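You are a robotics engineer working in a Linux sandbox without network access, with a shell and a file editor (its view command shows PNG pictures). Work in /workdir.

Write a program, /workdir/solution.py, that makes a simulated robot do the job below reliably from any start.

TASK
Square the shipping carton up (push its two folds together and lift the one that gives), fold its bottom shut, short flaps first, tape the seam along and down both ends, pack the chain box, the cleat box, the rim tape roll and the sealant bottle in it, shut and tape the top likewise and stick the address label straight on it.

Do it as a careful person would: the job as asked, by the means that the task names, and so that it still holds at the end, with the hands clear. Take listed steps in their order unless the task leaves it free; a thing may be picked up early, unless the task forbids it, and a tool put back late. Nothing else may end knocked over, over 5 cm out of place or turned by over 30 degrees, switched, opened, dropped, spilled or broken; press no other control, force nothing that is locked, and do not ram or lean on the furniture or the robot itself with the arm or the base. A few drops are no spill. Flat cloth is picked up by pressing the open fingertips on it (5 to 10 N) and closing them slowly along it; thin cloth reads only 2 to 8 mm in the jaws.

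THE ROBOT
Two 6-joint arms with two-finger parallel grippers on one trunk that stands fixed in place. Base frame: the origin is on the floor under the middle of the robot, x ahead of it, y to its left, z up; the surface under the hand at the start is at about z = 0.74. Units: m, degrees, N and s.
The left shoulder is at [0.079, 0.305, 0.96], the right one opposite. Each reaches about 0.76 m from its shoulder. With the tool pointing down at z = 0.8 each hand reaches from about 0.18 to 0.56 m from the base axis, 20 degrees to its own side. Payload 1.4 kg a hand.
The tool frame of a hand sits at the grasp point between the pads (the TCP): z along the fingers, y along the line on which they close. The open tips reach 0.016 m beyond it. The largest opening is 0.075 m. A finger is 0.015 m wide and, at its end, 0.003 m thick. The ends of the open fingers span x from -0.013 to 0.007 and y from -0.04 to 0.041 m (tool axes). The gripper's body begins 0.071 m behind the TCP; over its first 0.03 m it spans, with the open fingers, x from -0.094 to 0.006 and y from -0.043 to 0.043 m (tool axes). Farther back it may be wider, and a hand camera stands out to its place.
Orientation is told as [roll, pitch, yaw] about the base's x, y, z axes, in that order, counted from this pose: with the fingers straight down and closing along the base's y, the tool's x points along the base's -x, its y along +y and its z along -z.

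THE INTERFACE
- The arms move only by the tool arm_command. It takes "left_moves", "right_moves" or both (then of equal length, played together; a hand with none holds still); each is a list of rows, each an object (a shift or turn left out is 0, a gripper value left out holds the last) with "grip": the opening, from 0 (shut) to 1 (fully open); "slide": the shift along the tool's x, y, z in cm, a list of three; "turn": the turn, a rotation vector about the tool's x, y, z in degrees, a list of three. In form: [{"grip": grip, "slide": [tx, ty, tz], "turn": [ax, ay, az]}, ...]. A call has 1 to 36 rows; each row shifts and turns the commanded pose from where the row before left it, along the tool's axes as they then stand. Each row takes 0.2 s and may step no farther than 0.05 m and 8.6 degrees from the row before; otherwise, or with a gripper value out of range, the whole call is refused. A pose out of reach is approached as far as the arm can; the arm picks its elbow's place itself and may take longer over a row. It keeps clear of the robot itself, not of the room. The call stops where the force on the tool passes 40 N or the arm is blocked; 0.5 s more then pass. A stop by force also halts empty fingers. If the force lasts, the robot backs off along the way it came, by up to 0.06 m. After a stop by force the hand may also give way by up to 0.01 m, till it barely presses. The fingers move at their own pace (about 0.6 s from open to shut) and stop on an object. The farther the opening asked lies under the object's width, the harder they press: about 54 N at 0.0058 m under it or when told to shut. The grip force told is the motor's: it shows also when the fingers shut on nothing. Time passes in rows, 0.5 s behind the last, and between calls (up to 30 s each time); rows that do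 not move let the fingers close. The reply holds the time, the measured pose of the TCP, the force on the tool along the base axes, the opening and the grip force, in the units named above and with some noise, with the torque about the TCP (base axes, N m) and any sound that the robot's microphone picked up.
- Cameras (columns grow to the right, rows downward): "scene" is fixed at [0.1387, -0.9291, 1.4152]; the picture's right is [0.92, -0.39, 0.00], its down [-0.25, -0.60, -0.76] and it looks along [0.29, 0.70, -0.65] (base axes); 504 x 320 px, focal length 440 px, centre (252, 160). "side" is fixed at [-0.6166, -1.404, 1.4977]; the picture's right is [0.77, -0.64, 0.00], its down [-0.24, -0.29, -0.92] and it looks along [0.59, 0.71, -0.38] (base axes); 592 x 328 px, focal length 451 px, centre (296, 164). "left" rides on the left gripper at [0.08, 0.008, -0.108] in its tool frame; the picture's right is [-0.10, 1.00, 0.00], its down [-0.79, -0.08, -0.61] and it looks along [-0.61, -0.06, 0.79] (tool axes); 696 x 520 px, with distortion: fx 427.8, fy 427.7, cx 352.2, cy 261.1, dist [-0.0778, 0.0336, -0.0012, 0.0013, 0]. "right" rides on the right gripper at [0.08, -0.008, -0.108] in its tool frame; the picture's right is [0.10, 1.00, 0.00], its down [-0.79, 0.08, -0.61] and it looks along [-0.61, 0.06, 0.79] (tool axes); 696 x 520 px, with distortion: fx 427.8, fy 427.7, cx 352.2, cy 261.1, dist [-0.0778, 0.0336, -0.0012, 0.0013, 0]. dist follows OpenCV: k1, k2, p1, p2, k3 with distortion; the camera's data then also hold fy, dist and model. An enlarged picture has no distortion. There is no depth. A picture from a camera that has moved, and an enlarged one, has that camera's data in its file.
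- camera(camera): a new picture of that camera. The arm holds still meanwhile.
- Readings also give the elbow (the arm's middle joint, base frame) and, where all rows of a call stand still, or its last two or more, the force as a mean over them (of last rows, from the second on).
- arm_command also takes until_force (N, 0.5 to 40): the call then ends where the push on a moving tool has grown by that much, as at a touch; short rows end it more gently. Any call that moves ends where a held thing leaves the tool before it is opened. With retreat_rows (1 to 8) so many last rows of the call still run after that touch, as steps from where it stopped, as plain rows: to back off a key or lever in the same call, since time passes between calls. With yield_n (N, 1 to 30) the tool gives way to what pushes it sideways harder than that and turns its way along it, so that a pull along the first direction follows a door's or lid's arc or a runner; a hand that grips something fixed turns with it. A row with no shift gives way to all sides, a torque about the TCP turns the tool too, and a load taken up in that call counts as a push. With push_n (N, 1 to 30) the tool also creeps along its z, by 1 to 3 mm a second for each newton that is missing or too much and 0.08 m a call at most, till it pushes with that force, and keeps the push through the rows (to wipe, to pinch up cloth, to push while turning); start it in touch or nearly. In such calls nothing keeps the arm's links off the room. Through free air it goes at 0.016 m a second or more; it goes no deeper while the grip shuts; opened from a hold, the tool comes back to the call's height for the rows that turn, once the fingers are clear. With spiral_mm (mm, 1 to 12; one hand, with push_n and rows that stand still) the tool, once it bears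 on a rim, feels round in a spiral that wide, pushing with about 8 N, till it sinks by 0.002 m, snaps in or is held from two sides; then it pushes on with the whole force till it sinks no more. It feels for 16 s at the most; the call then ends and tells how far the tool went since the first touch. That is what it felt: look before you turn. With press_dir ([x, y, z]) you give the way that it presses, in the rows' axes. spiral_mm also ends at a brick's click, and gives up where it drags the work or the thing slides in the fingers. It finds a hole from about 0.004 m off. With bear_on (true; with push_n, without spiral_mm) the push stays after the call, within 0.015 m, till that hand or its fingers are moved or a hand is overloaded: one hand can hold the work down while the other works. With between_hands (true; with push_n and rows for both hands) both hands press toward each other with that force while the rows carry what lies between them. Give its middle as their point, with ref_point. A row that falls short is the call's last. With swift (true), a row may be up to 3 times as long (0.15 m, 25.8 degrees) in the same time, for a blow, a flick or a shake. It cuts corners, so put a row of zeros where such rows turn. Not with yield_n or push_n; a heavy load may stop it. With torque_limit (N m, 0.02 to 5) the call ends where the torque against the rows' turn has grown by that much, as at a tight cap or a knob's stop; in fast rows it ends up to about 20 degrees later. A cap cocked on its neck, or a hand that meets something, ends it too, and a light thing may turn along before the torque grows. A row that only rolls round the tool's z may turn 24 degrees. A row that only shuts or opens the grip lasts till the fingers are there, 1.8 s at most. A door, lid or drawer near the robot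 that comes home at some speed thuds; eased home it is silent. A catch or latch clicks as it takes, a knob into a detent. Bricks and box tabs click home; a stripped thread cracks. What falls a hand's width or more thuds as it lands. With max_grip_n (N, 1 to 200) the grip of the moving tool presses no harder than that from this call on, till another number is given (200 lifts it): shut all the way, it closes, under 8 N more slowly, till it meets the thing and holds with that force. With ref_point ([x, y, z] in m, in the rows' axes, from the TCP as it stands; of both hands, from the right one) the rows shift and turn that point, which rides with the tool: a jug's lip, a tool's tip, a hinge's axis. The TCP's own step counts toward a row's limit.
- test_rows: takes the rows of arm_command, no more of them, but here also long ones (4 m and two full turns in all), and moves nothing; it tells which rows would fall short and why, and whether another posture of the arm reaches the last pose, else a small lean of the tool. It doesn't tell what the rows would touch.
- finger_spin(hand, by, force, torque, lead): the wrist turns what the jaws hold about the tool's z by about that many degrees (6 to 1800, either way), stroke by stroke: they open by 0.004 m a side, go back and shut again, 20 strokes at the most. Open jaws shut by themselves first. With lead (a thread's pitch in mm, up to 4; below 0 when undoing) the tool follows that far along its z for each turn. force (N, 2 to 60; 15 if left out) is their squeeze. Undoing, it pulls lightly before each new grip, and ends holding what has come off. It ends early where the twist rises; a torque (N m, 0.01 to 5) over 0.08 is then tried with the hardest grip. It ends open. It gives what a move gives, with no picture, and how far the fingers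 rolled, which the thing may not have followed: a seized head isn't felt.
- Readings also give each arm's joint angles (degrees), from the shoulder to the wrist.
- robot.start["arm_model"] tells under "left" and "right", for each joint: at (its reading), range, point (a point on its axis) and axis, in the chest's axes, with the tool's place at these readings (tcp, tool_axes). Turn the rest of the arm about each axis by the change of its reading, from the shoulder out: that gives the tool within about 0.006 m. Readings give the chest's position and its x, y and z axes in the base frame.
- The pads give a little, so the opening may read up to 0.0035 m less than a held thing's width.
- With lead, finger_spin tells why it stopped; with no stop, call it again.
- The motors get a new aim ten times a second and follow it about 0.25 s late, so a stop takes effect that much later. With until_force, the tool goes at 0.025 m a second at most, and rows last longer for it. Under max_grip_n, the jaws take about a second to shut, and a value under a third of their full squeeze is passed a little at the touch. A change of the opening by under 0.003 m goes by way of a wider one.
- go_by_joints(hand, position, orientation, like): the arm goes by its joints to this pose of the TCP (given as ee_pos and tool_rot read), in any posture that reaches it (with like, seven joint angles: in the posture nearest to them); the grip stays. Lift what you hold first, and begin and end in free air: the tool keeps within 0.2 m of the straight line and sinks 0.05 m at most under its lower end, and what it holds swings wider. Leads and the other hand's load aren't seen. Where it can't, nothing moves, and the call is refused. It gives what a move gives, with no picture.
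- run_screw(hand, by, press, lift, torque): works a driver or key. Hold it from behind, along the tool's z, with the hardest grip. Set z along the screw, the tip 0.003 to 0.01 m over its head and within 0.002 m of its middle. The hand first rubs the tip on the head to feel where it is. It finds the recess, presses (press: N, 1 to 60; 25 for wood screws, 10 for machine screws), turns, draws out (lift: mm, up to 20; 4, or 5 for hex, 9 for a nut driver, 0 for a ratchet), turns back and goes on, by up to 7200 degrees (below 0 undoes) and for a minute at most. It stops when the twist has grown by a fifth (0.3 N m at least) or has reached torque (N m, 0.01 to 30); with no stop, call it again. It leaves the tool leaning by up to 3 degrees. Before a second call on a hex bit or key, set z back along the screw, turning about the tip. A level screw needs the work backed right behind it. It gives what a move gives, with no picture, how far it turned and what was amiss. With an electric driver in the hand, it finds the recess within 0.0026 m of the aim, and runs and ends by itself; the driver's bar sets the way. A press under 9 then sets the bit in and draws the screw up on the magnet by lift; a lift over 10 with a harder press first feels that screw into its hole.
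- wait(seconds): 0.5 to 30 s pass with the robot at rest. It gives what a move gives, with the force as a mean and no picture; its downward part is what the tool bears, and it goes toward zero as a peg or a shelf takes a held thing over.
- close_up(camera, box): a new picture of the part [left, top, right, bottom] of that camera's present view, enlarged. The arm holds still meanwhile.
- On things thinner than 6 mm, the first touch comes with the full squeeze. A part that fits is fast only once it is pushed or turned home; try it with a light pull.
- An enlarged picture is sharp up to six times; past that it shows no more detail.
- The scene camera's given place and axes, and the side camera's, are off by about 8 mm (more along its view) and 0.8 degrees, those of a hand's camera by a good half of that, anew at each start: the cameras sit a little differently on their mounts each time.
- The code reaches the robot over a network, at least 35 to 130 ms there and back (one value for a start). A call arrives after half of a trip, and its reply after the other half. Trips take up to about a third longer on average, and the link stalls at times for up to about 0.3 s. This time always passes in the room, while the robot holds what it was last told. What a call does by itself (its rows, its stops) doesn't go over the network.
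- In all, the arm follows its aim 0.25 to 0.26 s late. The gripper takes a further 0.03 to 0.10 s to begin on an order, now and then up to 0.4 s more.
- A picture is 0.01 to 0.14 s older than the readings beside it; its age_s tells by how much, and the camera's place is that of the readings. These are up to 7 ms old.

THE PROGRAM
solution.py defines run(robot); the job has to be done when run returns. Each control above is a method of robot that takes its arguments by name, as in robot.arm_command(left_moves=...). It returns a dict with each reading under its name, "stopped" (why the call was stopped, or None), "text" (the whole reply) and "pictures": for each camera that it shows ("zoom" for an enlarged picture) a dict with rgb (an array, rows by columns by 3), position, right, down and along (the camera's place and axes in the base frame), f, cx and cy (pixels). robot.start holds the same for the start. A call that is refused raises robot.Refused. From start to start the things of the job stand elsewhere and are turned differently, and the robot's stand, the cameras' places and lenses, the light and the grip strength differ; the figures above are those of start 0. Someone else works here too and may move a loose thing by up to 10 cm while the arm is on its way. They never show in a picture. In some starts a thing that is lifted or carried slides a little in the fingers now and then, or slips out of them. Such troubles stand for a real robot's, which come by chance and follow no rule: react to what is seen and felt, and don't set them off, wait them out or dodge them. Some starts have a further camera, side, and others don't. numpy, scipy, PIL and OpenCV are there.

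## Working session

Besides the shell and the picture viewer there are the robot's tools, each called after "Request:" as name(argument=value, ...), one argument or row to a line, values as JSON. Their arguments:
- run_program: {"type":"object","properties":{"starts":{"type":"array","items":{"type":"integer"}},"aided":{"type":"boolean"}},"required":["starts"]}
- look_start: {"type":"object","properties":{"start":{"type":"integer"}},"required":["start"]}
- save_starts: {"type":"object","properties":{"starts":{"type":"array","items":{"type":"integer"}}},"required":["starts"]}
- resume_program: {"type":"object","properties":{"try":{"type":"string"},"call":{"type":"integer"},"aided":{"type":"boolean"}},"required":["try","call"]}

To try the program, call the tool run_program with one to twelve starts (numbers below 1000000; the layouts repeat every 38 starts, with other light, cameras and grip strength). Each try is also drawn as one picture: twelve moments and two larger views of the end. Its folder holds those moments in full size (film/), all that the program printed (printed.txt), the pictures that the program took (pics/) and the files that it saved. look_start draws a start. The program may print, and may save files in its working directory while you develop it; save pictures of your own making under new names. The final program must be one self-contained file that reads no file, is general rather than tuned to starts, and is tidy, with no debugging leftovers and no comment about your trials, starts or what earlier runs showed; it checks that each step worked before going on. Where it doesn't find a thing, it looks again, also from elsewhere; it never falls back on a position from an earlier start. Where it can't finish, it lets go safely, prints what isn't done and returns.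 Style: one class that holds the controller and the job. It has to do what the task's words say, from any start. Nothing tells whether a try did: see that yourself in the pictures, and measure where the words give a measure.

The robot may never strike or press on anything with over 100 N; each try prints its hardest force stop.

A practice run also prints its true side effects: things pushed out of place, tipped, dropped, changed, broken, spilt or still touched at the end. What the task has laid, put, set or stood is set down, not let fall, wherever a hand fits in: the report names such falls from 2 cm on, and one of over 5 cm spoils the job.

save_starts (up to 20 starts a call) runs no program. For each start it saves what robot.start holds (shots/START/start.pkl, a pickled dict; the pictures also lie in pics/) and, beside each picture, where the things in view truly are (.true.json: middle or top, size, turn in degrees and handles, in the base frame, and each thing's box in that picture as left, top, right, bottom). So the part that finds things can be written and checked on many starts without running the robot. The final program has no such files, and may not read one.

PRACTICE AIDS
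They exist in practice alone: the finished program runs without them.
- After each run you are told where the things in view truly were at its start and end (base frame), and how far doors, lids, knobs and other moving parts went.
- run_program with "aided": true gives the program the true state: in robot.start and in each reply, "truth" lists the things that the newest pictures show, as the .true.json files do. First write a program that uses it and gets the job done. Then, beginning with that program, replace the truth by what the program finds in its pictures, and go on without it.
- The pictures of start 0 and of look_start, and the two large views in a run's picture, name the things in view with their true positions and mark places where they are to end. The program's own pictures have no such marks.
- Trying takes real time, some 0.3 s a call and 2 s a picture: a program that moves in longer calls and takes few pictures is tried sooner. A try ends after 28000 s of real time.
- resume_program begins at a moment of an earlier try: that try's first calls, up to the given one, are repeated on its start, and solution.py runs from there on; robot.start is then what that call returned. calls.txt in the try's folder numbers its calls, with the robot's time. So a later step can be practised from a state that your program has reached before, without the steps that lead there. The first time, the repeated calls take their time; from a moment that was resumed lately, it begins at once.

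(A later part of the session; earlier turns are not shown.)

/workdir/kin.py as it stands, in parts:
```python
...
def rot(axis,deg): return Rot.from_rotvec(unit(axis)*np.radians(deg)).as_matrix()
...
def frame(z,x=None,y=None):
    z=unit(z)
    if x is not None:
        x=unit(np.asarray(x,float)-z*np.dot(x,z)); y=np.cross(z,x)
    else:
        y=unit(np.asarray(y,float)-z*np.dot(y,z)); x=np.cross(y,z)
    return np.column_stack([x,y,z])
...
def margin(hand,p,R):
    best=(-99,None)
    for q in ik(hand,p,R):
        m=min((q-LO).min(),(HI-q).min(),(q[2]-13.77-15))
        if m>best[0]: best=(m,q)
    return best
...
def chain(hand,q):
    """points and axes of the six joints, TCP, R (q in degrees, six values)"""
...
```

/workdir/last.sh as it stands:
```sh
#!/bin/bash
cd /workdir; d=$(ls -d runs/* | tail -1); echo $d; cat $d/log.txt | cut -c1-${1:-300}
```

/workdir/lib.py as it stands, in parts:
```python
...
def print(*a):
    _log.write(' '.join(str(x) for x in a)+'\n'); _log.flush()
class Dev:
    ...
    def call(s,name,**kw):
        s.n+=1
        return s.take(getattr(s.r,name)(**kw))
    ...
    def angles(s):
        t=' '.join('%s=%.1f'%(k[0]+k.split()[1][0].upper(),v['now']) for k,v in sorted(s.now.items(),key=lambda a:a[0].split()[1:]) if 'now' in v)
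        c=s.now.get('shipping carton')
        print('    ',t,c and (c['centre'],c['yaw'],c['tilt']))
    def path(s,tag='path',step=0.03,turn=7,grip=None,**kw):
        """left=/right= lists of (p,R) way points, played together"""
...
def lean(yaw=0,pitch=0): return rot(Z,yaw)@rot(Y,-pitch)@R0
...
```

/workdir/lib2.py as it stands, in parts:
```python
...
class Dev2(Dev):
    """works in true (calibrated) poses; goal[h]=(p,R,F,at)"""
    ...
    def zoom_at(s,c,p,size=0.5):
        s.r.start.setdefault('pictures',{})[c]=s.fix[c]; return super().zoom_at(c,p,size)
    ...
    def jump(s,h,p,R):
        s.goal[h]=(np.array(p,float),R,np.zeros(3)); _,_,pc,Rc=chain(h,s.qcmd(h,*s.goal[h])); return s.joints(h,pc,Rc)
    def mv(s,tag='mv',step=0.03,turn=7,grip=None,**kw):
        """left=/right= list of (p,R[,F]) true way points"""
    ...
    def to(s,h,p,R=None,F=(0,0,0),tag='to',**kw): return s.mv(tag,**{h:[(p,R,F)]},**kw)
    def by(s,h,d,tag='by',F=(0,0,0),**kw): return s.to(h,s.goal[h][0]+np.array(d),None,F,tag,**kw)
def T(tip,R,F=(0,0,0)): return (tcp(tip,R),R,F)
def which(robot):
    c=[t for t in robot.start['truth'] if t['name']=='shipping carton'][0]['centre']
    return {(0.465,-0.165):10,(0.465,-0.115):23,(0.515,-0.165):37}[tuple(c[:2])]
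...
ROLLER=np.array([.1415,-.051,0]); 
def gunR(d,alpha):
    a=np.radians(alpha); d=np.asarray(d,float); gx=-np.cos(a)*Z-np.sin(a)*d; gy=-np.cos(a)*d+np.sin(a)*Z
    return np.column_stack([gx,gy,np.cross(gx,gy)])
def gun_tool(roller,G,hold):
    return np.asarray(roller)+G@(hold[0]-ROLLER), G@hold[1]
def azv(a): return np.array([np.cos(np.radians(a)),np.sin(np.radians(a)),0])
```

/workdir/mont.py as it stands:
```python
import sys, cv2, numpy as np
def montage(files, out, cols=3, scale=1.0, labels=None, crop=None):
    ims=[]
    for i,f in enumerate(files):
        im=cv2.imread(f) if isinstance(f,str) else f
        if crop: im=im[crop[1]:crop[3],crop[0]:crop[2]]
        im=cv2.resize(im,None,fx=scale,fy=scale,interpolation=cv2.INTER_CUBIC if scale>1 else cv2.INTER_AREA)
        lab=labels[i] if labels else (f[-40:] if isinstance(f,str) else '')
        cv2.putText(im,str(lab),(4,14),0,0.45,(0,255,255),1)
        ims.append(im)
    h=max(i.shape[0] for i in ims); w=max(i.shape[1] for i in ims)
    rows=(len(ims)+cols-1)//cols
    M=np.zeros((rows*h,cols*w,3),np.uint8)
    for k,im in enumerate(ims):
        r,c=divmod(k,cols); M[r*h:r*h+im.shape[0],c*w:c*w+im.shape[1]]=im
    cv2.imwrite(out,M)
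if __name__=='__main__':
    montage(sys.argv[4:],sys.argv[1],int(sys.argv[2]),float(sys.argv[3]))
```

```bash
cd /workdir && cat > solution.py <<'EOF'
import sys; sys.path.insert(0,'/workdir')
from lib2 import *
from lib import print
def gun_log(d):
    g=d.now.get('red tape gun'); print('     gun',g and (g['centre'],g['yaw'],g['tilt'],g.get('handles')),[k for k in d.now if 'tape' in k and 'roll' not in k and 'gun' not in k])
def run(robot):
    st=which(robot); d=Dev2(robot,st); keep=[]
    G=rot(Z,10); o=np.array([.509,-.576,.769])
    hold=(np.array([-.07,-.017,0]),lean(180,-25))
    p=o+G@hold[0]; R=rot(Z,26)@hold[1]
    d.jump('right',p-R[:,2]*0.08,R); d.to('right',p,R,step=0.01)
    d.to('right',p,R,grip={'right':0}); d.to('right',p,R); gun_log(d)
    d.load['right']=(4.5,hold[1].T@(np.array([.02,0,0])-hold[0]))
    d.at['right']=hold[1].T@(ROLLER-hold[0])
    d.by('right',[0,0,0.12],step=0.015); gun_log(d)
    RL=frame([0.4,-0.6,-0.7],x=[-1,0,0])
    d.mv(left=[d.goal['left']],grip={'left':0})
    d.jump('left',*T([.5,-.09,0.79],RL)[:2]); d.mv(left=[T([.5,-.09,0.755],RL)],step=0.005); d.mv(left=[T([.5,-.09,0.75],RL,[0,0,-10])],step=0.003)
    D=azv(95); S=np.array([.49,-.39,.7645])
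    d.jump('right',*gun_tool(S+Z*0.05,gunR(D,30),hold)); gun_log(d)
    d.zoom_at('side',S+[0,0.05,0.1],0.6)
    d.to('right',*gun_tool(S,gunR(D,30),hold),step=0.004); gun_log(d)
    d.to('right',*gun_tool(S,gunR(D,30),hold),F=[0,0,-6],step=0.004); gun_log(d)
    d.zoom_at('scene',S+[0,0.05,0],0.3)
    for s in (0.03,0.06,0.09,0.12):
        d.to('right',*gun_tool(S+D*s,gunR(D,30),hold),F=[0,0,-6],step=0.005); gun_log(d); d.angles()
    d.zoom_at('scene',S+[0,0.05,0],0.3)
    print(d.last['text'])
EOF
```

```text
(no output)
```

Request:
run_program(
  starts=[37],
  aided=true,
)

```text
start 37: the program crashed; ended at 14 s after 10 calls; force stops 0; side effects: carton left is still touched; pk gun is still touched; picture: runs/017_start37/film.png
truly, at the start (base frame, m): shipping carton middle [0.515, -0.165, 0.742], turned -90.0 degrees; chain box middle [0.539, 0.225, 0.754], turned -13.0 degrees; shipping carton inside top [0.468, -0.165, 0.818], turned -90.0 degrees; cleat box middle [0.376, 0.013, 0.753], turned -174.0 degrees; rim tape roll middle [0.598, -0.029, 0.753], turned -8.0 degrees; sealant bottle middle [0.329, 0.147, 0.777], turned -115.0 degrees; address label middle [0.59, 0.11, 0.815], turned -90.0 degrees; shipping carton front bottom flap middle [0.424, -0.165, 0.742], turned to 0.0 degrees (shut 90.0, open 0.0); shipping carton left bottom flap middle [0.428, -0.135, 0.748], turned to 0.0 degrees (shut 90.0, open 0.0); shipping carton back bottom flap middle [0.424, -0.315, 0.751], turned to 0.0 degrees (shut 90.0, open 0.0); shipping carton right bottom flap middle [0.428, -0.345, 0.744], turned to -0.0 degrees (shut 90.0, open 0.0); shipping carton left wall middle [0.515, -0.135, 0.748], turned to 2.0 degrees (shut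 90.0, open 0.0); shipping carton back wall middle [0.515, -0.315, 0.751], turned to 178.0 degrees (shut 90.0, open 0.0); shipping carton right wall middle [0.515, -0.345, 0.744], turned to 2.0 degrees (shut 90.0, open 0.0); pad pin middle [0.465, 0.348, 0.766], turned 14.0 degrees; shipping carton left top flap middle [0.602, -0.135, 0.748], turned to 0.0 degrees (shut 90.0, open 0.0)
truly, at the end (base frame, m): shipping carton middle [0.515, -0.165, 0.742], turned -90.0 degrees; chain box middle [0.539, 0.225, 0.754], turned -13.0 degrees; shipping carton inside top [0.468, -0.165, 0.818], turned -90.0 degrees; cleat box middle [0.376, 0.013, 0.753], turned -174.0 degrees; rim tape roll middle [0.598, -0.029, 0.753], turned -8.0 degrees; sealant bottle middle [0.329, 0.147, 0.777], turned -115.0 degrees; address label middle [0.59, 0.11, 0.815], turned -90.0 degrees; shipping carton left wall middle [0.515, -0.135, 0.748], turned to 2.0 degrees (shut 90.0, open 0.0); shipping carton left bottom flap middle [0.428, -0.135, 0.748], turned to 0.0 degrees (shut 90.0, open 0.0); red tape gun middle [0.499, -0.554, 0.885], turned 26.0 degrees; shipping carton front bottom flap middle [0.424, -0.165, 0.742], turned to 0.1 degrees (shut 90.0, open 0.0); shipping carton left top flap middle [0.603, -0.135, 0.748], turned to 0.0 degrees (shut 90.0, open 0.0); shipping carton front top flap middle [0.606, -0.165, 0.742], turned to 0.0 degrees (shut 90.0, open 0.0); label feeder middle [0.616, 0.11, 0.777], turned -90.0 degrees; shipping carton back wall middle [0.515, -0.315, 0.751], turned to 178.0 degrees (shut 90.0, open 0.0); shipping carton back bottom flap middle [0.424, -0.315, 0.751], turned to 0.0 degrees (shut 90.0, open 0.0)
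truly, parts that move: shipping carton front bottom flap turns from 90 (shut) to 0 (open) degrees: 0 at the start, 0 to 0.1 on the way, 0.1 at the end; shipping carton left bottom flap turns from 90 (shut) to 0 (open) degrees: 0 at the start, 0 to 0 on the way, 0 at the end; shipping carton back bottom flap turns from 90 (shut) to 0 (open) degrees: 0 at the start, 0 to 0 on the way, 0 at the end; shipping carton right bottom flap turns from 90 (shut) to 0 (open) degrees: -0 at the start, -0 to -0 on the way, -0 at the end; shipping carton left wall turns from 90 (shut) to 0 (open) degrees: 2 at the start, 2 to 2 on the way, 2 at the end; shipping carton back wall turns from 90 (shut) to 0 (open) degrees: 178 at the start, 178 to 178 on the way, 178 at the end; shipping carton right wall turns from 90 (shut) to 0 (open) degrees: 2 at the start, 2 to 2 on the way, 2 at the end; shipping carton left top flap turns from 90 (shut) to 0 (open) degrees: 0 at the start, 0 to 0 on the way, 0 at the end
Traceback (most recent call last):
  File "solution.py", line 20, in run
    d.jump('right',*gun_tool(S+Z*0.05,gunR(D,30),hold)); gun_log(d)
    ~~~~~~^^^^^^^^^^^^^^^^^^^^^^^^^^^^^^^^^^^^^^^^^^^^^
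  File "/workdir/lib2.py", line 58, in jump
    s.goal[h]=(np.array(p,float),R,np.zeros(3)); _,_,pc,Rc=chain(h,s.qcmd(h,*s.goal[h])); return s.joints(h,pc,Rc)
                                                                                                 ~~~~~~~~^^^^^^^^^
  File "/workdir/lib.py", line 39, in joints
    r=s.call('go_by_joints',hand=h,position=[float(a) for a in p],orientation=[float(a) for a in R2rpy(R)],**kw)
  File "/workdir/lib.py", line 23, in call
    return s.take(getattr(s.r,name)(**kw))
                  ~~~~~~~~~~~~~~~~~^^^^^^
Refused: it found no way there; nothing moved
```

```bash
cd /workdir && ./last.sh 250 | sed 's/[lrfb][BTW]=[-0-9.]* //g' | cut -c1-200; d=$(ls -d runs/* | tail -1); python3 mont.py tmp/m.png 3 1 $(ls $d/pics/*.png | grep -v 000_)
```

```text
runs/017_start37
[1 2s] joints | r [ 0.414 -0.622  0.828] e[-2 -4  2] a1 F[ 1  1 -1] w75
[2 4s] to | r [ 0.447 -0.604  0.757] e[ 0 -1  3] a0 F[ 1  0 -1] w75
[3 5s] to | r [ 0.449 -0.607  0.755] e[ 2 -4  2] a1 F[0 0 0] w22
[4 6s] to | r [ 0.449 -0.607  0.755] e[ 2 -4  1] a1 F[0 0 0] w22
     gun ([0.503, -0.56, 0.769], 26.0, 1, [[0.427, -0.617, 0.769]]) []
[5 8s] by | r [ 0.649 -0.54   0.889] e[0 2 0] a1 F[0 0 0] w22
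     gun ([0.499, -0.554, 0.885], 26.0, 1, [[0.423, -0.611, 0.885]]) []
[6 9s] mv | l [0.317 0.135 0.959] e[0 0 0] a0 F[0 0 0] w0
[7 10s] joints | l [ 0.503 -0.089  0.792] e[3 1 2] a1 F[ 0 -1  0] w0
[8 12s] mv | l [ 0.501 -0.09   0.757] e[1 0 2] a0 F[ 1 -1  0] w0
[9 14s] mv | l [ 0.499 -0.086  0.745] e[-1  4 -5] a1 F[ 0  0 -9] w0Traceback (most recent call last):
  File "/workdir/mont.py", line 18, in <module>
    montage(sys.argv[4:],sys.argv[1],int(sys.argv[2]),float(sys.argv[3]))
    ~~~~~~~^^^^^^^^^^^^^^^^^^^^^^^^^^^^^^^^^^^^^^^^^^^^^^^^^^^^^^^^^^^^^^
  File "/workdir/mont.py", line 11, in montage
    h=max(i.shape[0] for i in ims); w=max(i.shape[1] for i in ims)
ValueError: max() iterable argument is empty
```

View /workdir/tmp/m.png

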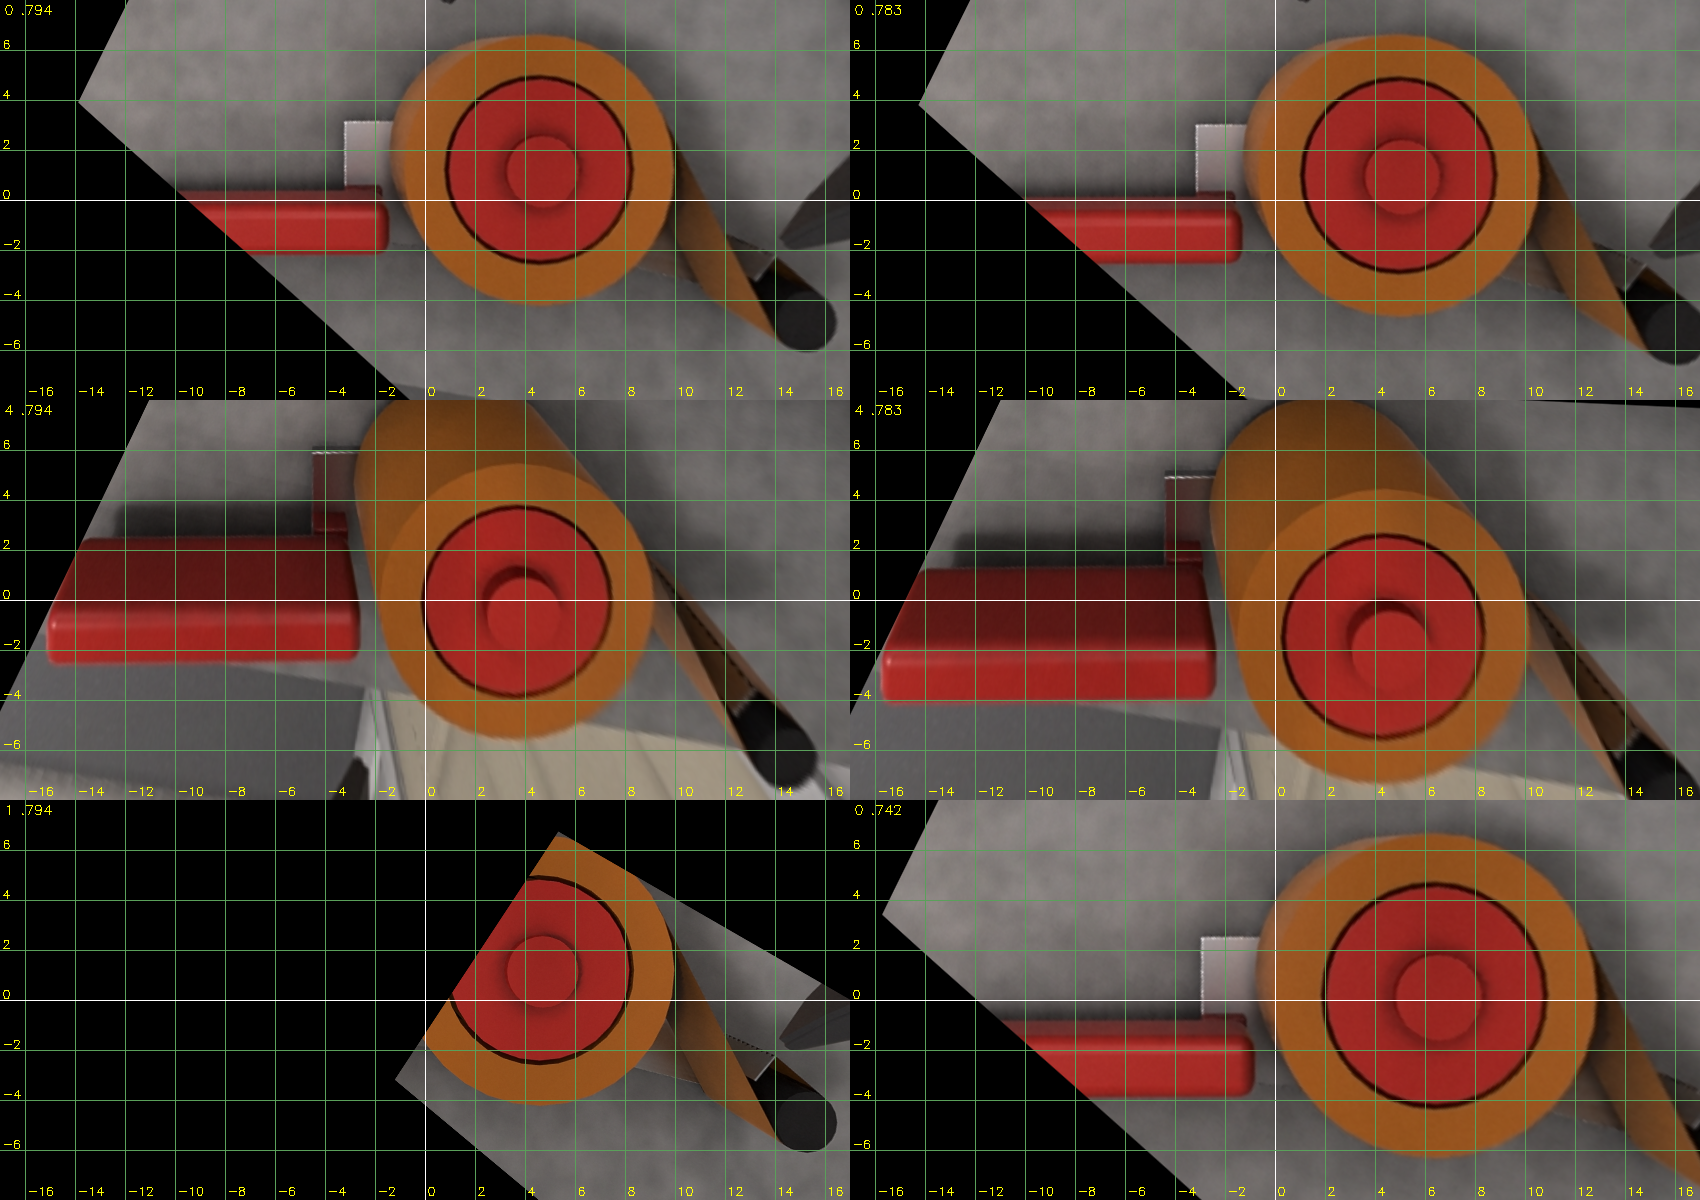

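```bash
cd /workdir && cat >> lib2.py <<'EOF'
def swing_pts(d,h,p,R,n=12):
    o=d.cal[h][12:15]/1000
    q0=margin(h,d.goal[h][0]-o,d.goal[h][1])[1]; q1=margin(h,np.array(p)-o,R)[1]
    out=[]
    for a in np.linspace(0,1,n+1)[1:]:
        _,_,pp,RR=chain(h,q0+(q1-q0)*a); out.append((pp+o,RR))
    return out
def swing(d,h,p,R,**kw): return d.mv('swing',**{h:swing_pts(d,h,p,R)},**kw)
EOF
cd tmp; cat > t4.py <<'EOF'
import sys; sys.path.insert(0,'/workdir')
from lib2 import *
from builtins import print
hold=(np.array([-.07,-.017,0]),lean(180,-25))
D=azv(95); S=np.array([.49,-.39,.7645])
G=rot(Z,10); o=np.array([.509,-.576,.769]); p=o+G@hold[0]+Z*.12; R=rot(Z,26)@hold[1]
q0=margin('right',p,R)[1]; q1=margin('right',*gun_tool(S+Z*0.05,gunR(D,30),hold))[1]
print(q0,q1)
for a in np.linspace(0,1,9):
    P,_,pp,RR=chain('right',q0+(q1-q0)*a); print(pp,pp+RR@hold[1].T@(ROLLER-hold[0]),P[2],P[3])
EOF
python3 t4.py
```

```text
[-51.1965  43.0734  74.0245  57.0023  65.6625 104.0768] [  5.8443  -8.2904 131.3747 -11.0231 102.9818 -27.2967]
[ 0.443  -0.6049  0.889 ] [ 0.648  -0.5427  0.889 ] [ 0.1855 -0.4561  1.1528] [ 0.3392 -0.6473  1.0947]
[ 0.4664 -0.5578  0.9004] [ 0.6352 -0.4265  0.8879] [ 0.1876 -0.4235  1.1718] [ 0.3633 -0.5936  1.1105]
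[ 0.4819 -0.5129  0.91  ] [ 0.5962 -0.3374  0.8653] [ 0.1822 -0.3919  1.1881] [ 0.377  -0.5383  1.1236]
[ 0.4915 -0.472   0.9197] [ 0.5468 -0.2854  0.8302] [ 0.1698 -0.3629  1.2015] [ 0.3806 -0.4836  1.1338]
[ 0.4971 -0.4353  0.9311] [ 0.5025 -0.2709  0.7939] [ 0.1513 -0.3381  1.2119] [ 0.3745 -0.4314  1.1411]
[ 0.4996 -0.4022  0.9458] [ 0.474  -0.2862  0.7675] [ 0.1277 -0.3188  1.2192] [ 0.3599 -0.3834  1.1452]
[ 0.4989 -0.3714  0.9648] [ 0.4652 -0.3193  0.7598] [ 0.1005 -0.306   1.2232] [ 0.3379 -0.3411  1.146 ]
[ 0.494  -0.342   0.9881] [ 0.4732 -0.3572  0.7754] [ 0.0714 -0.3003  1.2239] [ 0.3103 -0.3056  1.1436]
[ 0.4833 -0.314   1.0147] [ 0.49   -0.39    0.8145] [ 0.042  -0.3018  1.2212] [ 0.2787 -0.2776  1.1379]
```

```bash
cd /workdir && python3 - <<'EOF'
s=open('solution.py').read()
s=s.replace("d.jump('right',*gun_tool(S+Z*0.05,gunR(D,30),hold)); gun_log(d)","d.by('right',[0,0,0.05]); swing(d,'right',*gun_tool(S+Z*0.12,gunR(D,30),hold)); d.to('right',*gun_tool(S+Z*0.03,gunR(D,30),hold)); gun_log(d)")
open('solution.py','w').write(s)
EOF
cat > show.sh <<'EOF'
#!/bin/bash
# montage of the last run's own pictures
cd /workdir; d=${3:-$(ls -d runs/* | tail -1)}; rm -f tmp/m.png; python3 mont.py tmp/m.png ${1:-3} ${2:-1} $(ls $d/pics/*.png | grep -v 000_)
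EOF
chmod +x show.sh
```

```text
(no output)
```

Request:
run_program(
  starts=[37],
  aided=true,
)

```text
start 37: the program ran to its end; ended at 34 s after 21 calls; force stops 0; side effects: carton left is still touched; pk gun is still touched; picture: runs/018_start37/film.png
truly, at the start (base frame, m): shipping carton middle [0.515, -0.165, 0.742], turned -90.0 degrees; chain box middle [0.539, 0.225, 0.754], turned -13.0 degrees; shipping carton inside top [0.468, -0.165, 0.818], turned -90.0 degrees; cleat box middle [0.376, 0.013, 0.753], turned -174.0 degrees; rim tape roll middle [0.598, -0.029, 0.753], turned -8.0 degrees; sealant bottle middle [0.329, 0.147, 0.777], turned -115.0 degrees; address label middle [0.59, 0.11, 0.815], turned -90.0 degrees; shipping carton front bottom flap middle [0.424, -0.165, 0.742], turned to 0.0 degrees (shut 90.0, open 0.0); shipping carton left bottom flap middle [0.428, -0.135, 0.748], turned to 0.0 degrees (shut 90.0, open 0.0); shipping carton back bottom flap middle [0.424, -0.315, 0.751], turned to 0.0 degrees (shut 90.0, open 0.0); shipping carton right bottom flap middle [0.428, -0.345, 0.744], turned to -0.0 degrees (shut 90.0, open 0.0); shipping carton left wall middle [0.515, -0.135, 0.748], turned to 2.0 degrees (shut 90.0, open 0.0); shipping carton back wall middle [0.515, -0.315, 0.751], turned to 178.0 degrees (shut 90.0, open 0.0); shipping carton right wall middle [0.515, -0.345, 0.744], turned to 2.0 degrees (shut 90.0, open 0.0); pad pin middle [0.465, 0.348, 0.766], turned 14.0 degrees; shipping carton left top flap middle [0.602, -0.135, 0.748], turned to 0.0 degrees (shut 90.0, open 0.0)
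truly, at the end (base frame, m): shipping carton middle [0.515, -0.165, 0.742], turned -90.0 degrees; chain box middle [0.539, 0.225, 0.754], turned -13.0 degrees; shipping carton inside top [0.468, -0.165, 0.818], turned -90.0 degrees; cleat box middle [0.376, 0.013, 0.753], turned -174.0 degrees; rim tape roll middle [0.598, -0.029, 0.753], turned -8.0 degrees; sealant bottle middle [0.329, 0.147, 0.777], turned -115.0 degrees; address label middle [0.59, 0.11, 0.815], turned -90.0 degrees; shipping carton left wall middle [0.515, -0.135, 0.748], turned to 2.0 degrees (shut 90.0, open 0.0); shipping carton left bottom flap middle [0.428, -0.135, 0.748], turned to 0.0 degrees (shut 90.0, open 0.0); red tape gun middle [0.475, -0.254, 0.911], turned -84.0 degrees; shipping carton front bottom flap middle [0.424, -0.165, 0.742], turned to 0.1 degrees (shut 90.0, open 0.0); shipping carton left top flap middle [0.603, -0.135, 0.748], turned to 0.0 degrees (shut 90.0, open 0.0); shipping carton front top flap middle [0.607, -0.166, 0.742], turned to 0.0 degrees (shut 90.0, open 0.0); label feeder middle [0.616, 0.11, 0.777], turned -90.0 degrees; shipping carton back wall middle [0.515, -0.315, 0.751], turned to 178.0 degrees (shut 90.0, open 0.0); shipping carton back bottom flap middle [0.424, -0.315, 0.751], turned to 0.0 degrees (shut 90.0, open 0.0)
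truly, parts that move: shipping carton front bottom flap turns from 90 (shut) to 0 (open) degrees: 0 at the start, 0 to 0.1 on the way, 0.1 at the end; shipping carton left bottom flap turns from 90 (shut) to 0 (open) degrees: 0 at the start, 0 to 0 on the way, 0 at the end; shipping carton back bottom flap turns from 90 (shut) to 0 (open) degrees: 0 at the start, 0 to 0 on the way, 0 at the end; shipping carton right bottom flap turns from 90 (shut) to 0 (open) degrees: -0 at the start, -0 to -0 on the way, -0 at the end; shipping carton left wall turns from 90 (shut) to 0 (open) degrees: 2 at the start, 2 to 2 on the way, 2 at the end; shipping carton back wall turns from 90 (shut) to 0 (open) degrees: 178 at the start, 178 to 178 on the way, 178 at the end; shipping carton right wall turns from 90 (shut) to 0 (open) degrees: 2 at the start, 2 to 2 on the way, 2 at the end; shipping carton left top flap turns from 90 (shut) to 0 (open) degrees: 0 at the start, 0 to 0 on the way, 0 at the end
```

```bash
cd /workdir && ./last.sh 250 | sed 's/[lrfb][BTW]=[-0-9.]* //g' | cut -c1-200 | tail -n +12; ./show.sh
```

```text
[9 14s] mv | l [ 0.498 -0.085  0.745] e[-2  5 -5] a1 F[  0  -1 -10] w0
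[10 15s] by | r [ 0.648 -0.541  0.94 ] e[0 1 1] a1 F[0 0 0] w22
[11 22s] swing | r [ 0.48  -0.39   0.878] e[-10   0  -6] a2 F[2 0 0] w22
[12 24s] to | r [ 0.479 -0.39   0.789] e[-11   0  -5] a2 F[ 3 -1 -1] w22
     gun ([0.48, -0.365, 0.933], -86.0, 89, [[0.475, -0.304, 1.005]]) []
[14 26s] to | r [ 0.491 -0.39   0.769] e[1 0 4] a0 F[ 2 -1 -2] w22
     gun ([0.488, -0.365, 0.913], -82.0, 91, [[0.48, -0.304, 0.985]]) []
[15 27s] to | r [ 0.49  -0.39   0.766] e[0 0 2] a0 F[ 1  0 -7] w22
     gun ([0.488, -0.365, 0.912], -82.0, 91, [[0.48, -0.304, 0.985]]) []
[17 28s] to | r [ 0.487 -0.367  0.766] e[ 0 -7  2] a1 F[-1  1 -5] w22
     gun ([0.484, -0.342, 0.912], -83.0, 91, [[0.477, -0.279, 0.983]]) []
     ([0.515, -0.165, 0.742], -90.0, 0)
[18 30s] to | r [ 0.483 -0.339  0.766] e[-2 -9  2] a1 F[-1  1 -5] w22
     gun ([0.481, -0.313, 0.912], -83.0, 91, [[0.474, -0.25, 0.982]]) []
     ([0.515, -0.165, 0.742], -90.0, 0)
[19 32s] to | r [ 0.48  -0.309  0.766] e[-2 -9  2] a1 F[-1  1 -6] w22
     gun ([0.478, -0.284, 0.912], -83.0, 91, [[0.472, -0.221, 0.982]]) []
     ([0.515, -0.165, 0.742], -90.0, 0)
[20 34s] to | r [ 0.476 -0.279  0.766] e[-3 -9  2] a2 F[ 1  0 -7] w22
     gun ([0.475, -0.254, 0.911], -84.0, 91, [[0.468, -0.19, 0.982]]) []
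     ([0.515, -0.165, 0.742], -90.0, 0)
t: 33.8
left_ee_pos: [0.4828, -0.0833, 0.7722]
left_tool_rot: [-46.8, -15.7, 19.1]
left_wrist_force: [-0.8, 1.3, 10.4]
left_ft_torque: [-0.03, 0.04, -0.01]
left_grip_width: 0.0
left_grasp_force: 40.8
left_joint angles: [33.9, 54.3, 0.0, 91.7, -12.4, 73.1, 53.5]
left_elbow: [0.254, 0.1689, 1.114]
right_ee_pos: [0.4638, -0.1959, 0.9727]
right_tool_rot: [-55.9, -53.3, 54.1]
right_wrist_force: [0.2, -1.7, 0.6]
right_ft_torque: [-0.32, 0.06, 0.0]
right_grip_width: 0.0219
right_grasp_force: 53.1
right_joint angles: [28.9, -0.5, 0.0, 135.4, -21.1, 123.9, -17.9]
right_elbow: [0.075, -0.291, 1.2241]
right joints allow a turn about the tool's z of: [130.0, -100.0]
chest position: [-0.0003, 0.0002, 0.9599]
chest axes: [[1.0, 0.0, 0.0002], [0.0, 1.0, -0.0001], [-0.0002, 0.0001, 1.0]]
```

View /workdir/tmp/m.png

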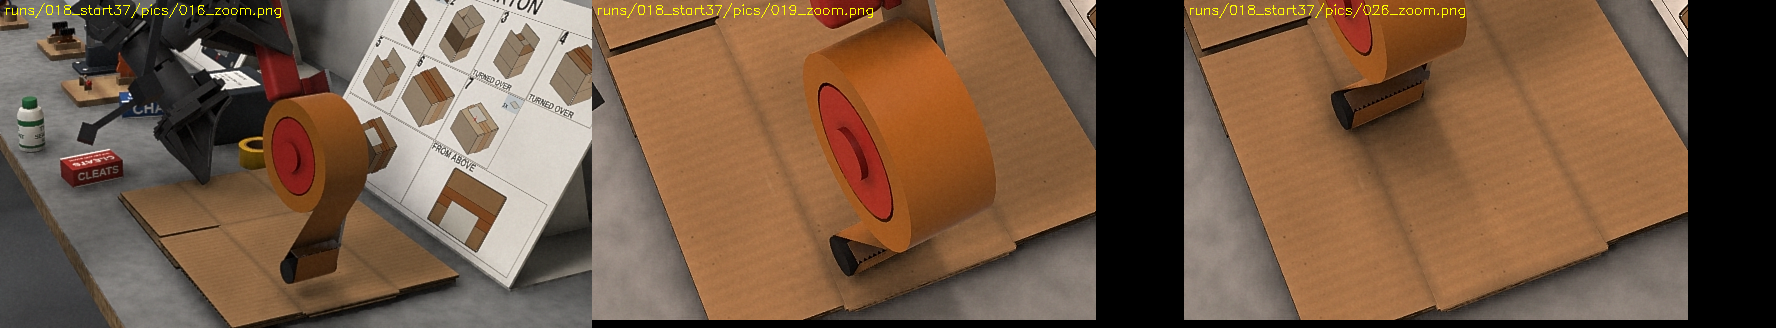

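```bash
cd /workdir && cat runs/018_start37/calls.txt | cut -c1-100 | tail -8; cat > solution.py <<'EOF'
import sys; sys.path.insert(0,'/workdir')
from lib2 import *
from lib import print
def gun_log(d):
    g=d.now.get('red tape gun'); print('     gun',g and (g['centre'],g['yaw'],g['tilt'],g.get('handles')),[k for k in d.now if 'tape' in k and 'roll' not in k and 'gun' not in k])
def run(robot):
    d=Dev2(robot,37,'018_start37'); keep=[]
    hold=(np.array([-.07,-.017,0]),lean(180,-25))
    D=azv(95); S=np.array([.49,-.39,.7645])
    d.to('right',*gun_tool(S,gunR(D,30),hold),F=[0,0,-16],step=0.004); gun_log(d)
    d.call('wait',seconds=2)
    d.to('right',*gun_tool(S+D*0.05,gunR(D,30),hold),F=[0,0,-16],step=0.003); gun_log(d)
    d.zoom_at('scene',S+[0,0.05,0],0.25)
    d.to('right',*gun_tool(S+D*0.06,gunR(D,-20),hold),F=[0,0,-12],step=0.003); gun_log(d)
    d.to('right',*gun_tool(S+D*0.11,gunR(D,-20),hold),F=[0,0,-12],step=0.003); gun_log(d)
    d.to('right',*gun_tool(S+D*0.11,gunR(D,55),hold),F=[0,0,-12],step=0.003); gun_log(d)
    d.to('right',*gun_tool(S+D*0.14,gunR(D,55),hold),F=[0,0,-12],step=0.003); gun_log(d)
    d.zoom_at('scene',S+[0,0.07,0],0.25)
EOF
```

```text
14 25.7 s arm_command
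15 26.7 s arm_command
16 26.7 s close_up
17 28.5 s arm_command
18 30.3 s arm_command
19 32.0 s arm_command
20 33.8 s arm_command
21 33.8 s close_up
```

Request:
resume_program(
  try="018_start37",
  call=15,
  aided=true,
)

```text
start 37: the program ran to its end; ended at 73 s after 12 calls; force stops 0; side effects: carton left is still touched; pk gun is still touched; picture: runs/019_start37/film.png
truly, at the start (base frame, m): shipping carton middle [0.515, -0.165, 0.742], turned -90.0 degrees; chain box middle [0.539, 0.225, 0.754], turned -13.0 degrees; shipping carton inside top [0.468, -0.165, 0.818], turned -90.0 degrees; cleat box middle [0.376, 0.013, 0.753], turned -174.0 degrees; rim tape roll middle [0.598, -0.029, 0.753], turned -8.0 degrees; sealant bottle middle [0.329, 0.147, 0.777], turned -115.0 degrees; address label middle [0.59, 0.11, 0.815], turned -90.0 degrees; shipping carton front bottom flap middle [0.424, -0.165, 0.742], turned to 0.0 degrees (shut 90.0, open 0.0); shipping carton left bottom flap middle [0.428, -0.135, 0.748], turned to 0.0 degrees (shut 90.0, open 0.0); shipping carton back bottom flap middle [0.424, -0.315, 0.751], turned to 0.0 degrees (shut 90.0, open 0.0); shipping carton right bottom flap middle [0.428, -0.345, 0.744], turned to -0.0 degrees (shut 90.0, open 0.0); shipping carton left wall middle [0.515, -0.135, 0.748], turned to 2.0 degrees (shut 90.0, open 0.0); shipping carton back wall middle [0.515, -0.315, 0.751], turned to 178.0 degrees (shut 90.0, open 0.0); shipping carton right wall middle [0.515, -0.345, 0.744], turned to 2.0 degrees (shut 90.0, open 0.0); pad pin middle [0.465, 0.348, 0.766], turned 14.0 degrees; shipping carton left top flap middle [0.602, -0.135, 0.748], turned to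 0.0 degrees (shut 90.0, open 0.0)
truly, at the end (base frame, m): shipping carton middle [0.516, -0.166, 0.742], turned -90.0 degrees; chain box middle [0.539, 0.225, 0.754], turned -13.0 degrees; shipping carton inside top [0.469, -0.165, 0.818], turned -90.0 degrees; cleat box middle [0.376, 0.013, 0.753], turned -174.0 degrees; rim tape roll middle [0.598, -0.029, 0.753], turned -8.0 degrees; sealant bottle middle [0.329, 0.147, 0.777], turned -115.0 degrees; address label middle [0.59, 0.11, 0.815], turned -90.0 degrees; shipping carton left wall middle [0.516, -0.136, 0.748], turned to 2.0 degrees (shut 90.0, open 0.0); shipping carton left bottom flap middle [0.429, -0.135, 0.748], turned to 0.0 degrees (shut 90.0, open 0.0); red tape gun middle [0.458, -0.172, 0.884], turned -96.0 degrees; shipping carton front bottom flap middle [0.425, -0.165, 0.742], turned to 0.1 degrees (shut 90.0, open 0.0); shipping carton left top flap middle [0.604, -0.136, 0.748], turned to 0.0 degrees (shut 90.0, open 0.0); shipping carton front top flap middle [0.607, -0.167, 0.742], turned to 0.0 degrees (shut 90.0, open 0.0); label feeder middle [0.616, 0.11, 0.777], turned -90.0 degrees; shipping carton back wall middle [0.515, -0.316, 0.751], turned to 178.0 degrees (shut 90.0, open 0.0); shipping carton back bottom flap middle [0.424, -0.315, 0.75], turned to 0.4 degrees (shut 90.0, open 0.0)
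truly, parts that move: shipping carton front bottom flap turns from 90 (shut) to 0 (open) degrees: 0 at the start, 0 to 0.1 on the way, 0.1 at the end; shipping carton left bottom flap turns from 90 (shut) to 0 (open) degrees: 0 at the start, 0 to 0 on the way, 0 at the end; shipping carton back bottom flap turns from 90 (shut) to 0 (open) degrees: 0 at the start, 0 to 0.4 on the way, 0.4 at the end; shipping carton right bottom flap turns from 90 (shut) to 0 (open) degrees: -0 at the start, -0 to -0 on the way, -0 at the end; shipping carton left wall turns from 90 (shut) to 0 (open) degrees: 2 at the start, 2 to 2 on the way, 2 at the end; shipping carton back wall turns from 90 (shut) to 0 (open) degrees: 178 at the start, 178 to 178 on the way, 178 at the end; shipping carton right wall turns from 90 (shut) to 0 (open) degrees: 2 at the start, 2 to 2 on the way, 2 at the end; shipping carton left top flap turns from 90 (shut) to 0 (open) degrees: 0 at the start, 0 to 0 on the way, 0 at the end
```

```bash
cd /workdir && ./last.sh 250 | sed 's/[lrfb][BTW]=[-0-9.]* //g' | cut -c1-200 ; ./show.sh
```

```text
runs/019_start37
resumed 26.7 26.7
[1 28s] to | r [ 0.494 -0.387  0.762] e[ 4  3 -2] a1 F[ -3   1 -13] w22
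     gun ([0.49, -0.365, 0.912], -82.0, 92, [[0.482, -0.303, 0.984]]) []
[3 35s] to | r [ 0.487 -0.348  0.762] e[ 1 -8 -2] a1 F[ -5   3 -12] w22
     gun ([0.483, -0.326, 0.911], -84.0, 91, [[0.477, -0.262, 0.981]]) []
[5 42s] to | r [ 0.517 -0.361  0.764] e[ 33 -31   0] a25 F[-7  0 -9] w22
[6 47s] to | r [ 0.509 -0.366  0.764] e[ 24 -35   0] a7 F[ -5   0 -10] w22
     gun ([0.5, -0.445, 0.89], 102.0, 89, [[0.504, -0.451, 0.984]]) []
[7 51s] to | r [ 0.505 -0.317  0.765] e[ 25 -37   0] a7 F[ -3   1 -11] w22
     gun ([0.496, -0.401, 0.889], 101.0, 88, [[0.499, -0.408, 0.984]]) []
[8 59s] to | r [ 0.533 -0.284  0.764] e[52 -3  0] a45 F[ -6   0 -11] w22
[9 67s] to | r [ 0.516 -0.262  0.761] e[36 18 -4] a17 F[ -4   1 -15] w22
[10 71s] to | r [ 0.495 -0.261  0.759] e[14 19 -6] a4 F[ -2   1 -11] w22
     gun ([0.47, -0.189, 0.89], -93.0, 87, [[0.474, -0.104, 0.931]]) []
[11 73s] to | r [ 0.476 -0.252  0.758] e[-2 -2 -7] a1 F[ -1   2 -10] w22
     gun ([0.458, -0.172, 0.884], -96.0, 84, [[0.466, -0.084, 0.919]]) []
```

View /workdir/tmp/m.png

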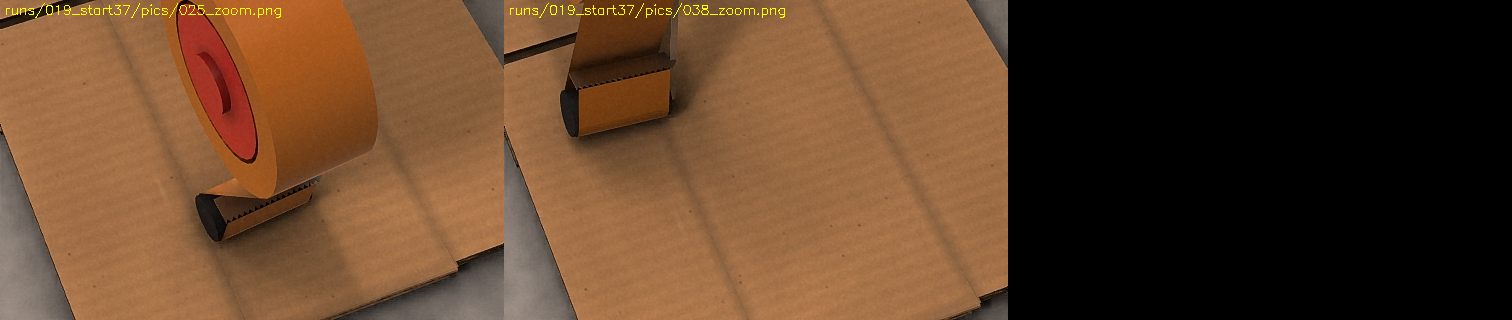

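```bash
cd /workdir
cat > solution.py <<'EOF'
import sys; sys.path.insert(0,'/workdir')
from lib2 import *
from lib import print
def run(robot):
    d=Dev2(robot,37,'015_start37')
    x,y=.515,-.165
    RL=frame([0.4,-0.6,-0.7],x=[-1,0,0]); RR=frame([0.25,0.55,-0.78],x=[-1,0,0])
    def C(th): return np.array([x,y+0.102-0.21-0.15*np.cos(np.radians(th)),0.7445+0.15*np.sin(np.radians(th))])
    RR=rot(X,-9)@RR
    d.mv(left=[T([x,y+.111,.742],RL,[0,-3,-5])],right=[T(C(92),RR,[0,2,-2])],step=0.008); d.angles()
    y-=0.06
    d.mv(left=[T([x,y+.111,.742],RL,[0,-4,-4])],right=[T(C(92),RR,[0,1,-2])],step=0.008); d.angles()
    d.mv(right=[T(C(92),RR,[0,2,-6])],step=0.008); d.angles()
    d.mv(left=[T([x,y+.12,.75],RL),T([x-.03,y+.18,.80],RL),T([x-.1,y+.35,.93],RL)]); d.angles()
    for th,f in ((105,6),(120,4),(135,3),(145,2.5)):
        d.mv(right=[T(C(th),RR,[0,1,-f])],step=0.008); d.angles()
    d.zoom_at('side',[x,y-0.05,0.8],0.55)
    for th,f in ((130,1.5),(115,1),(100,1)):
        d.mv(right=[T(C(th),RR,[0,0,-f])],step=0.008); d.angles()
    d.by('right',[0,0,0.04]); d.call('wait',seconds=3); d.angles()
    d.zoom_at('side',[x,y-0.05,0.8],0.55)
EOF
```

```text
(no output)
```

Request:
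resume_program(
  try="015_start37",
  call=14,
  aided=true,
)

```text
start 37: the program ran to its end; ended at 43 s after 15 calls; force stops 1, the hardest at 40 N; side effects: none; picture: runs/020_start37/film.png
truly, at the start (base frame, m): shipping carton middle [0.515, -0.165, 0.742], turned -90.0 degrees; chain box middle [0.539, 0.225, 0.754], turned -13.0 degrees; shipping carton inside top [0.468, -0.165, 0.818], turned -90.0 degrees; cleat box middle [0.376, 0.013, 0.753], turned -174.0 degrees; rim tape roll middle [0.598, -0.029, 0.753], turned -8.0 degrees; sealant bottle middle [0.329, 0.147, 0.777], turned -115.0 degrees; address label middle [0.59, 0.11, 0.815], turned -90.0 degrees; shipping carton front bottom flap middle [0.424, -0.165, 0.742], turned to 0.0 degrees (shut 90.0, open 0.0); shipping carton left bottom flap middle [0.428, -0.135, 0.748], turned to 0.0 degrees (shut 90.0, open 0.0); shipping carton back bottom flap middle [0.424, -0.315, 0.751], turned to 0.0 degrees (shut 90.0, open 0.0); shipping carton right bottom flap middle [0.428, -0.345, 0.744], turned to -0.0 degrees (shut 90.0, open 0.0); shipping carton left wall middle [0.515, -0.135, 0.748], turned to 2.0 degrees (shut 90.0, open 0.0); shipping carton back wall middle [0.515, -0.315, 0.751], turned to 178.0 degrees (shut 90.0, open 0.0); shipping carton right wall middle [0.515, -0.345, 0.744], turned to 2.0 degrees (shut 90.0, open 0.0); pad pin middle [0.465, 0.348, 0.766], turned 14.0 degrees; shipping carton left top flap middle [0.602, -0.135, 0.748], turned to 0.0 degrees (shut 90.0, open 0.0)
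truly, at the end (base frame, m): shipping carton middle [0.51, -0.149, 0.742], turned -86.0 degrees; chain box middle [0.539, 0.225, 0.754], turned -13.0 degrees; shipping carton inside top [0.463, -0.153, 0.818], turned -86.0 degrees; cleat box middle [0.376, 0.013, 0.753], turned -174.0 degrees; rim tape roll middle [0.599, -0.004, 0.753], turned 3.0 degrees; sealant bottle middle [0.329, 0.147, 0.777], turned -115.0 degrees; address label middle [0.59, 0.11, 0.815], turned -90.0 degrees; shipping carton back wall middle [0.519, -0.276, 0.824], turned to 148.3 degrees (shut 90.0, open 0.0); shipping carton back bottom flap middle [0.428, -0.283, 0.824], turned to 0.0 degrees (shut 90.0, open 0.0); shipping carton right wall middle [0.522, -0.319, 0.782], turned to 31.7 degrees (shut 90.0, open 0.0); shipping carton back top flap middle [0.61, -0.27, 0.824], turned to 0.0 degrees (shut 90.0, open 0.0); shipping carton right bottom flap middle [0.435, -0.325, 0.781], turned to -0.0 degrees (shut 90.0, open 0.0); shipping carton right top flap middle [0.609, -0.312, 0.781], turned to -0.0 degrees (shut 90.0, open 0.0); shipping carton left wall middle [0.506, -0.107, 0.785], turned to 31.7 degrees (shut 90.0, open 0.0); shipping carton left bottom flap middle [0.419, -0.114, 0.785], turned to 0.0 degrees (shut 90.0, open 0.0); shipping carton front bottom flap middle [0.418, -0.156, 0.743], turned to 1.1 degrees (shut 90.0, open 0.0)
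truly, parts that move: shipping carton front bottom flap turns from 90 (shut) to 0 (open) degrees: 0 at the start, 0 to 1.1 on the way, 1.1 at the end; shipping carton left bottom flap turns from 90 (shut) to 0 (open) degrees: 0 at the start, 0 to 0 on the way, 0 at the end; shipping carton back bottom flap turns from 90 (shut) to 0 (open) degrees: 0 at the start, 0 to 0 on the way, 0 at the end; shipping carton right bottom flap turns from 90 (shut) to 0 (open) degrees: -0 at the start, -0 to -0 on the way, -0 at the end; shipping carton left wall turns from 90 (shut) to 0 (open) degrees: 2 at the start, 2 to 92.5 on the way, 31.7 at the end; shipping carton back wall turns from 90 (shut) to 0 (open) degrees: 178 at the start, 87.5 to 178 on the way, 148.3 at the end; shipping carton right wall turns from 90 (shut) to 0 (open) degrees: 2 at the start, 2 to 92.5 on the way, 31.7 at the end; shipping carton left top flap turns from 90 (shut) to 0 (open) degrees: 0 at the start, -0.3 to 0 on the way, -0.3 at the end
```

```bash
cd /workdir && ./last.sh 250 | sed 's/[lrfb][BT]=[-0-9.]* //g' | cut -c1-200 ; ./show.sh
```

```text
runs/020_start37
resumed 20.2 20.2
[1 22s] mv | l [ 0.509 -0.059  0.74 ] e[-6 -5 -2] a2 F[ 0 -2 -5] w0 | r [ 0.517 -0.266  0.895] e[2 2 0] a1 F[ 0  1 -2] w0
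     lW=92.5 rW=92.5 bW=87.5 ([0.516, -0.166, 0.743], -89.0, 1)
[2 23s] mv | l [ 0.516 -0.063  0.741] e[ 1 51 -1] a3 F[ 11 -26 -21] w0 | r [ 0.515 -0.304  0.892] e[ 0 24 -2] a1 F[-6 -4  5] w0 STOP in row 6 (left hand): the force on the tool passed its limit a
     lW=79.8 rW=79.8 bW=100.2 ([0.518, -0.171, 0.743], -91.0, 0)
[3 25s] mv | r [ 0.513 -0.325  0.885] e[ -2   3 -10] a1 F[-2  1 -2] w0
     lW=71.0 rW=71.0 bW=109.0 ([0.517, -0.171, 0.742], -91.0, 0)
[4 28s] mv | l [0.416 0.123 0.928] e[ 1 -2 -2] a1 F[-1  1  1] w0
     bW=145.6 rW=34.4 lW=34.4 ([0.509, -0.152, 0.742], -86.0, 0)
[5 29s] mv | r [ 0.503 -0.291  0.867] e[-12   3 -23] a4 F[ 0 -1  0] w0
     bW=145.6 rW=34.4 lW=34.4 ([0.509, -0.152, 0.742], -86.0, 0)
[6 31s] mv | r [ 0.505 -0.254  0.86 ] e[-10   4 -14] a3 F[ 1 -1  0] w0
     bW=145.6 rW=34.4 lW=34.4 ([0.509, -0.152, 0.742], -86.0, 0)
[7 33s] mv | r [ 0.509 -0.22   0.845] e[-6  6 -5] a2 F[ 1  0 -1] w0
     bW=145.6 rW=34.4 lW=34.4 ([0.509, -0.152, 0.742], -86.0, 0)
[8 34s] mv | r [ 0.51  -0.205  0.828] e[-5  5 -3] a1 F[ 1  0 -1] w0
     bW=148.3 lW=31.7 rW=31.7 ([0.51, -0.149, 0.742], -86.0, 0)
[10 36s] mv | r [ 0.51  -0.233  0.852] e[-5  4 -8] a1 F[-1 -2  1] w0
     bW=148.3 rW=31.7 lW=31.7 ([0.51, -0.149, 0.742], -86.0, 0)
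[11 37s] mv | r [ 0.512 -0.265  0.875] e[-3  4 -5] a1 F[ 0 -1  1] w0
     bW=148.3 rW=31.7 lW=31.7 ([0.51, -0.149, 0.742], -86.0, 0)
[12 39s] mv | r [ 0.512 -0.303  0.889] e[-3  4 -3] a1 F[ 0 -1  0] w0
     bW=148.3 rW=31.7 lW=31.7 ([0.51, -0.149, 0.742], -86.0, 0)
[13 40s] by | r [ 0.514 -0.301  0.928] e[-1  5 -4] a1 F[-1 -1  2] w0
     bW=148.3 rW=31.7 lW=31.7 ([0.51, -0.149, 0.742], -86.0, 0)
```

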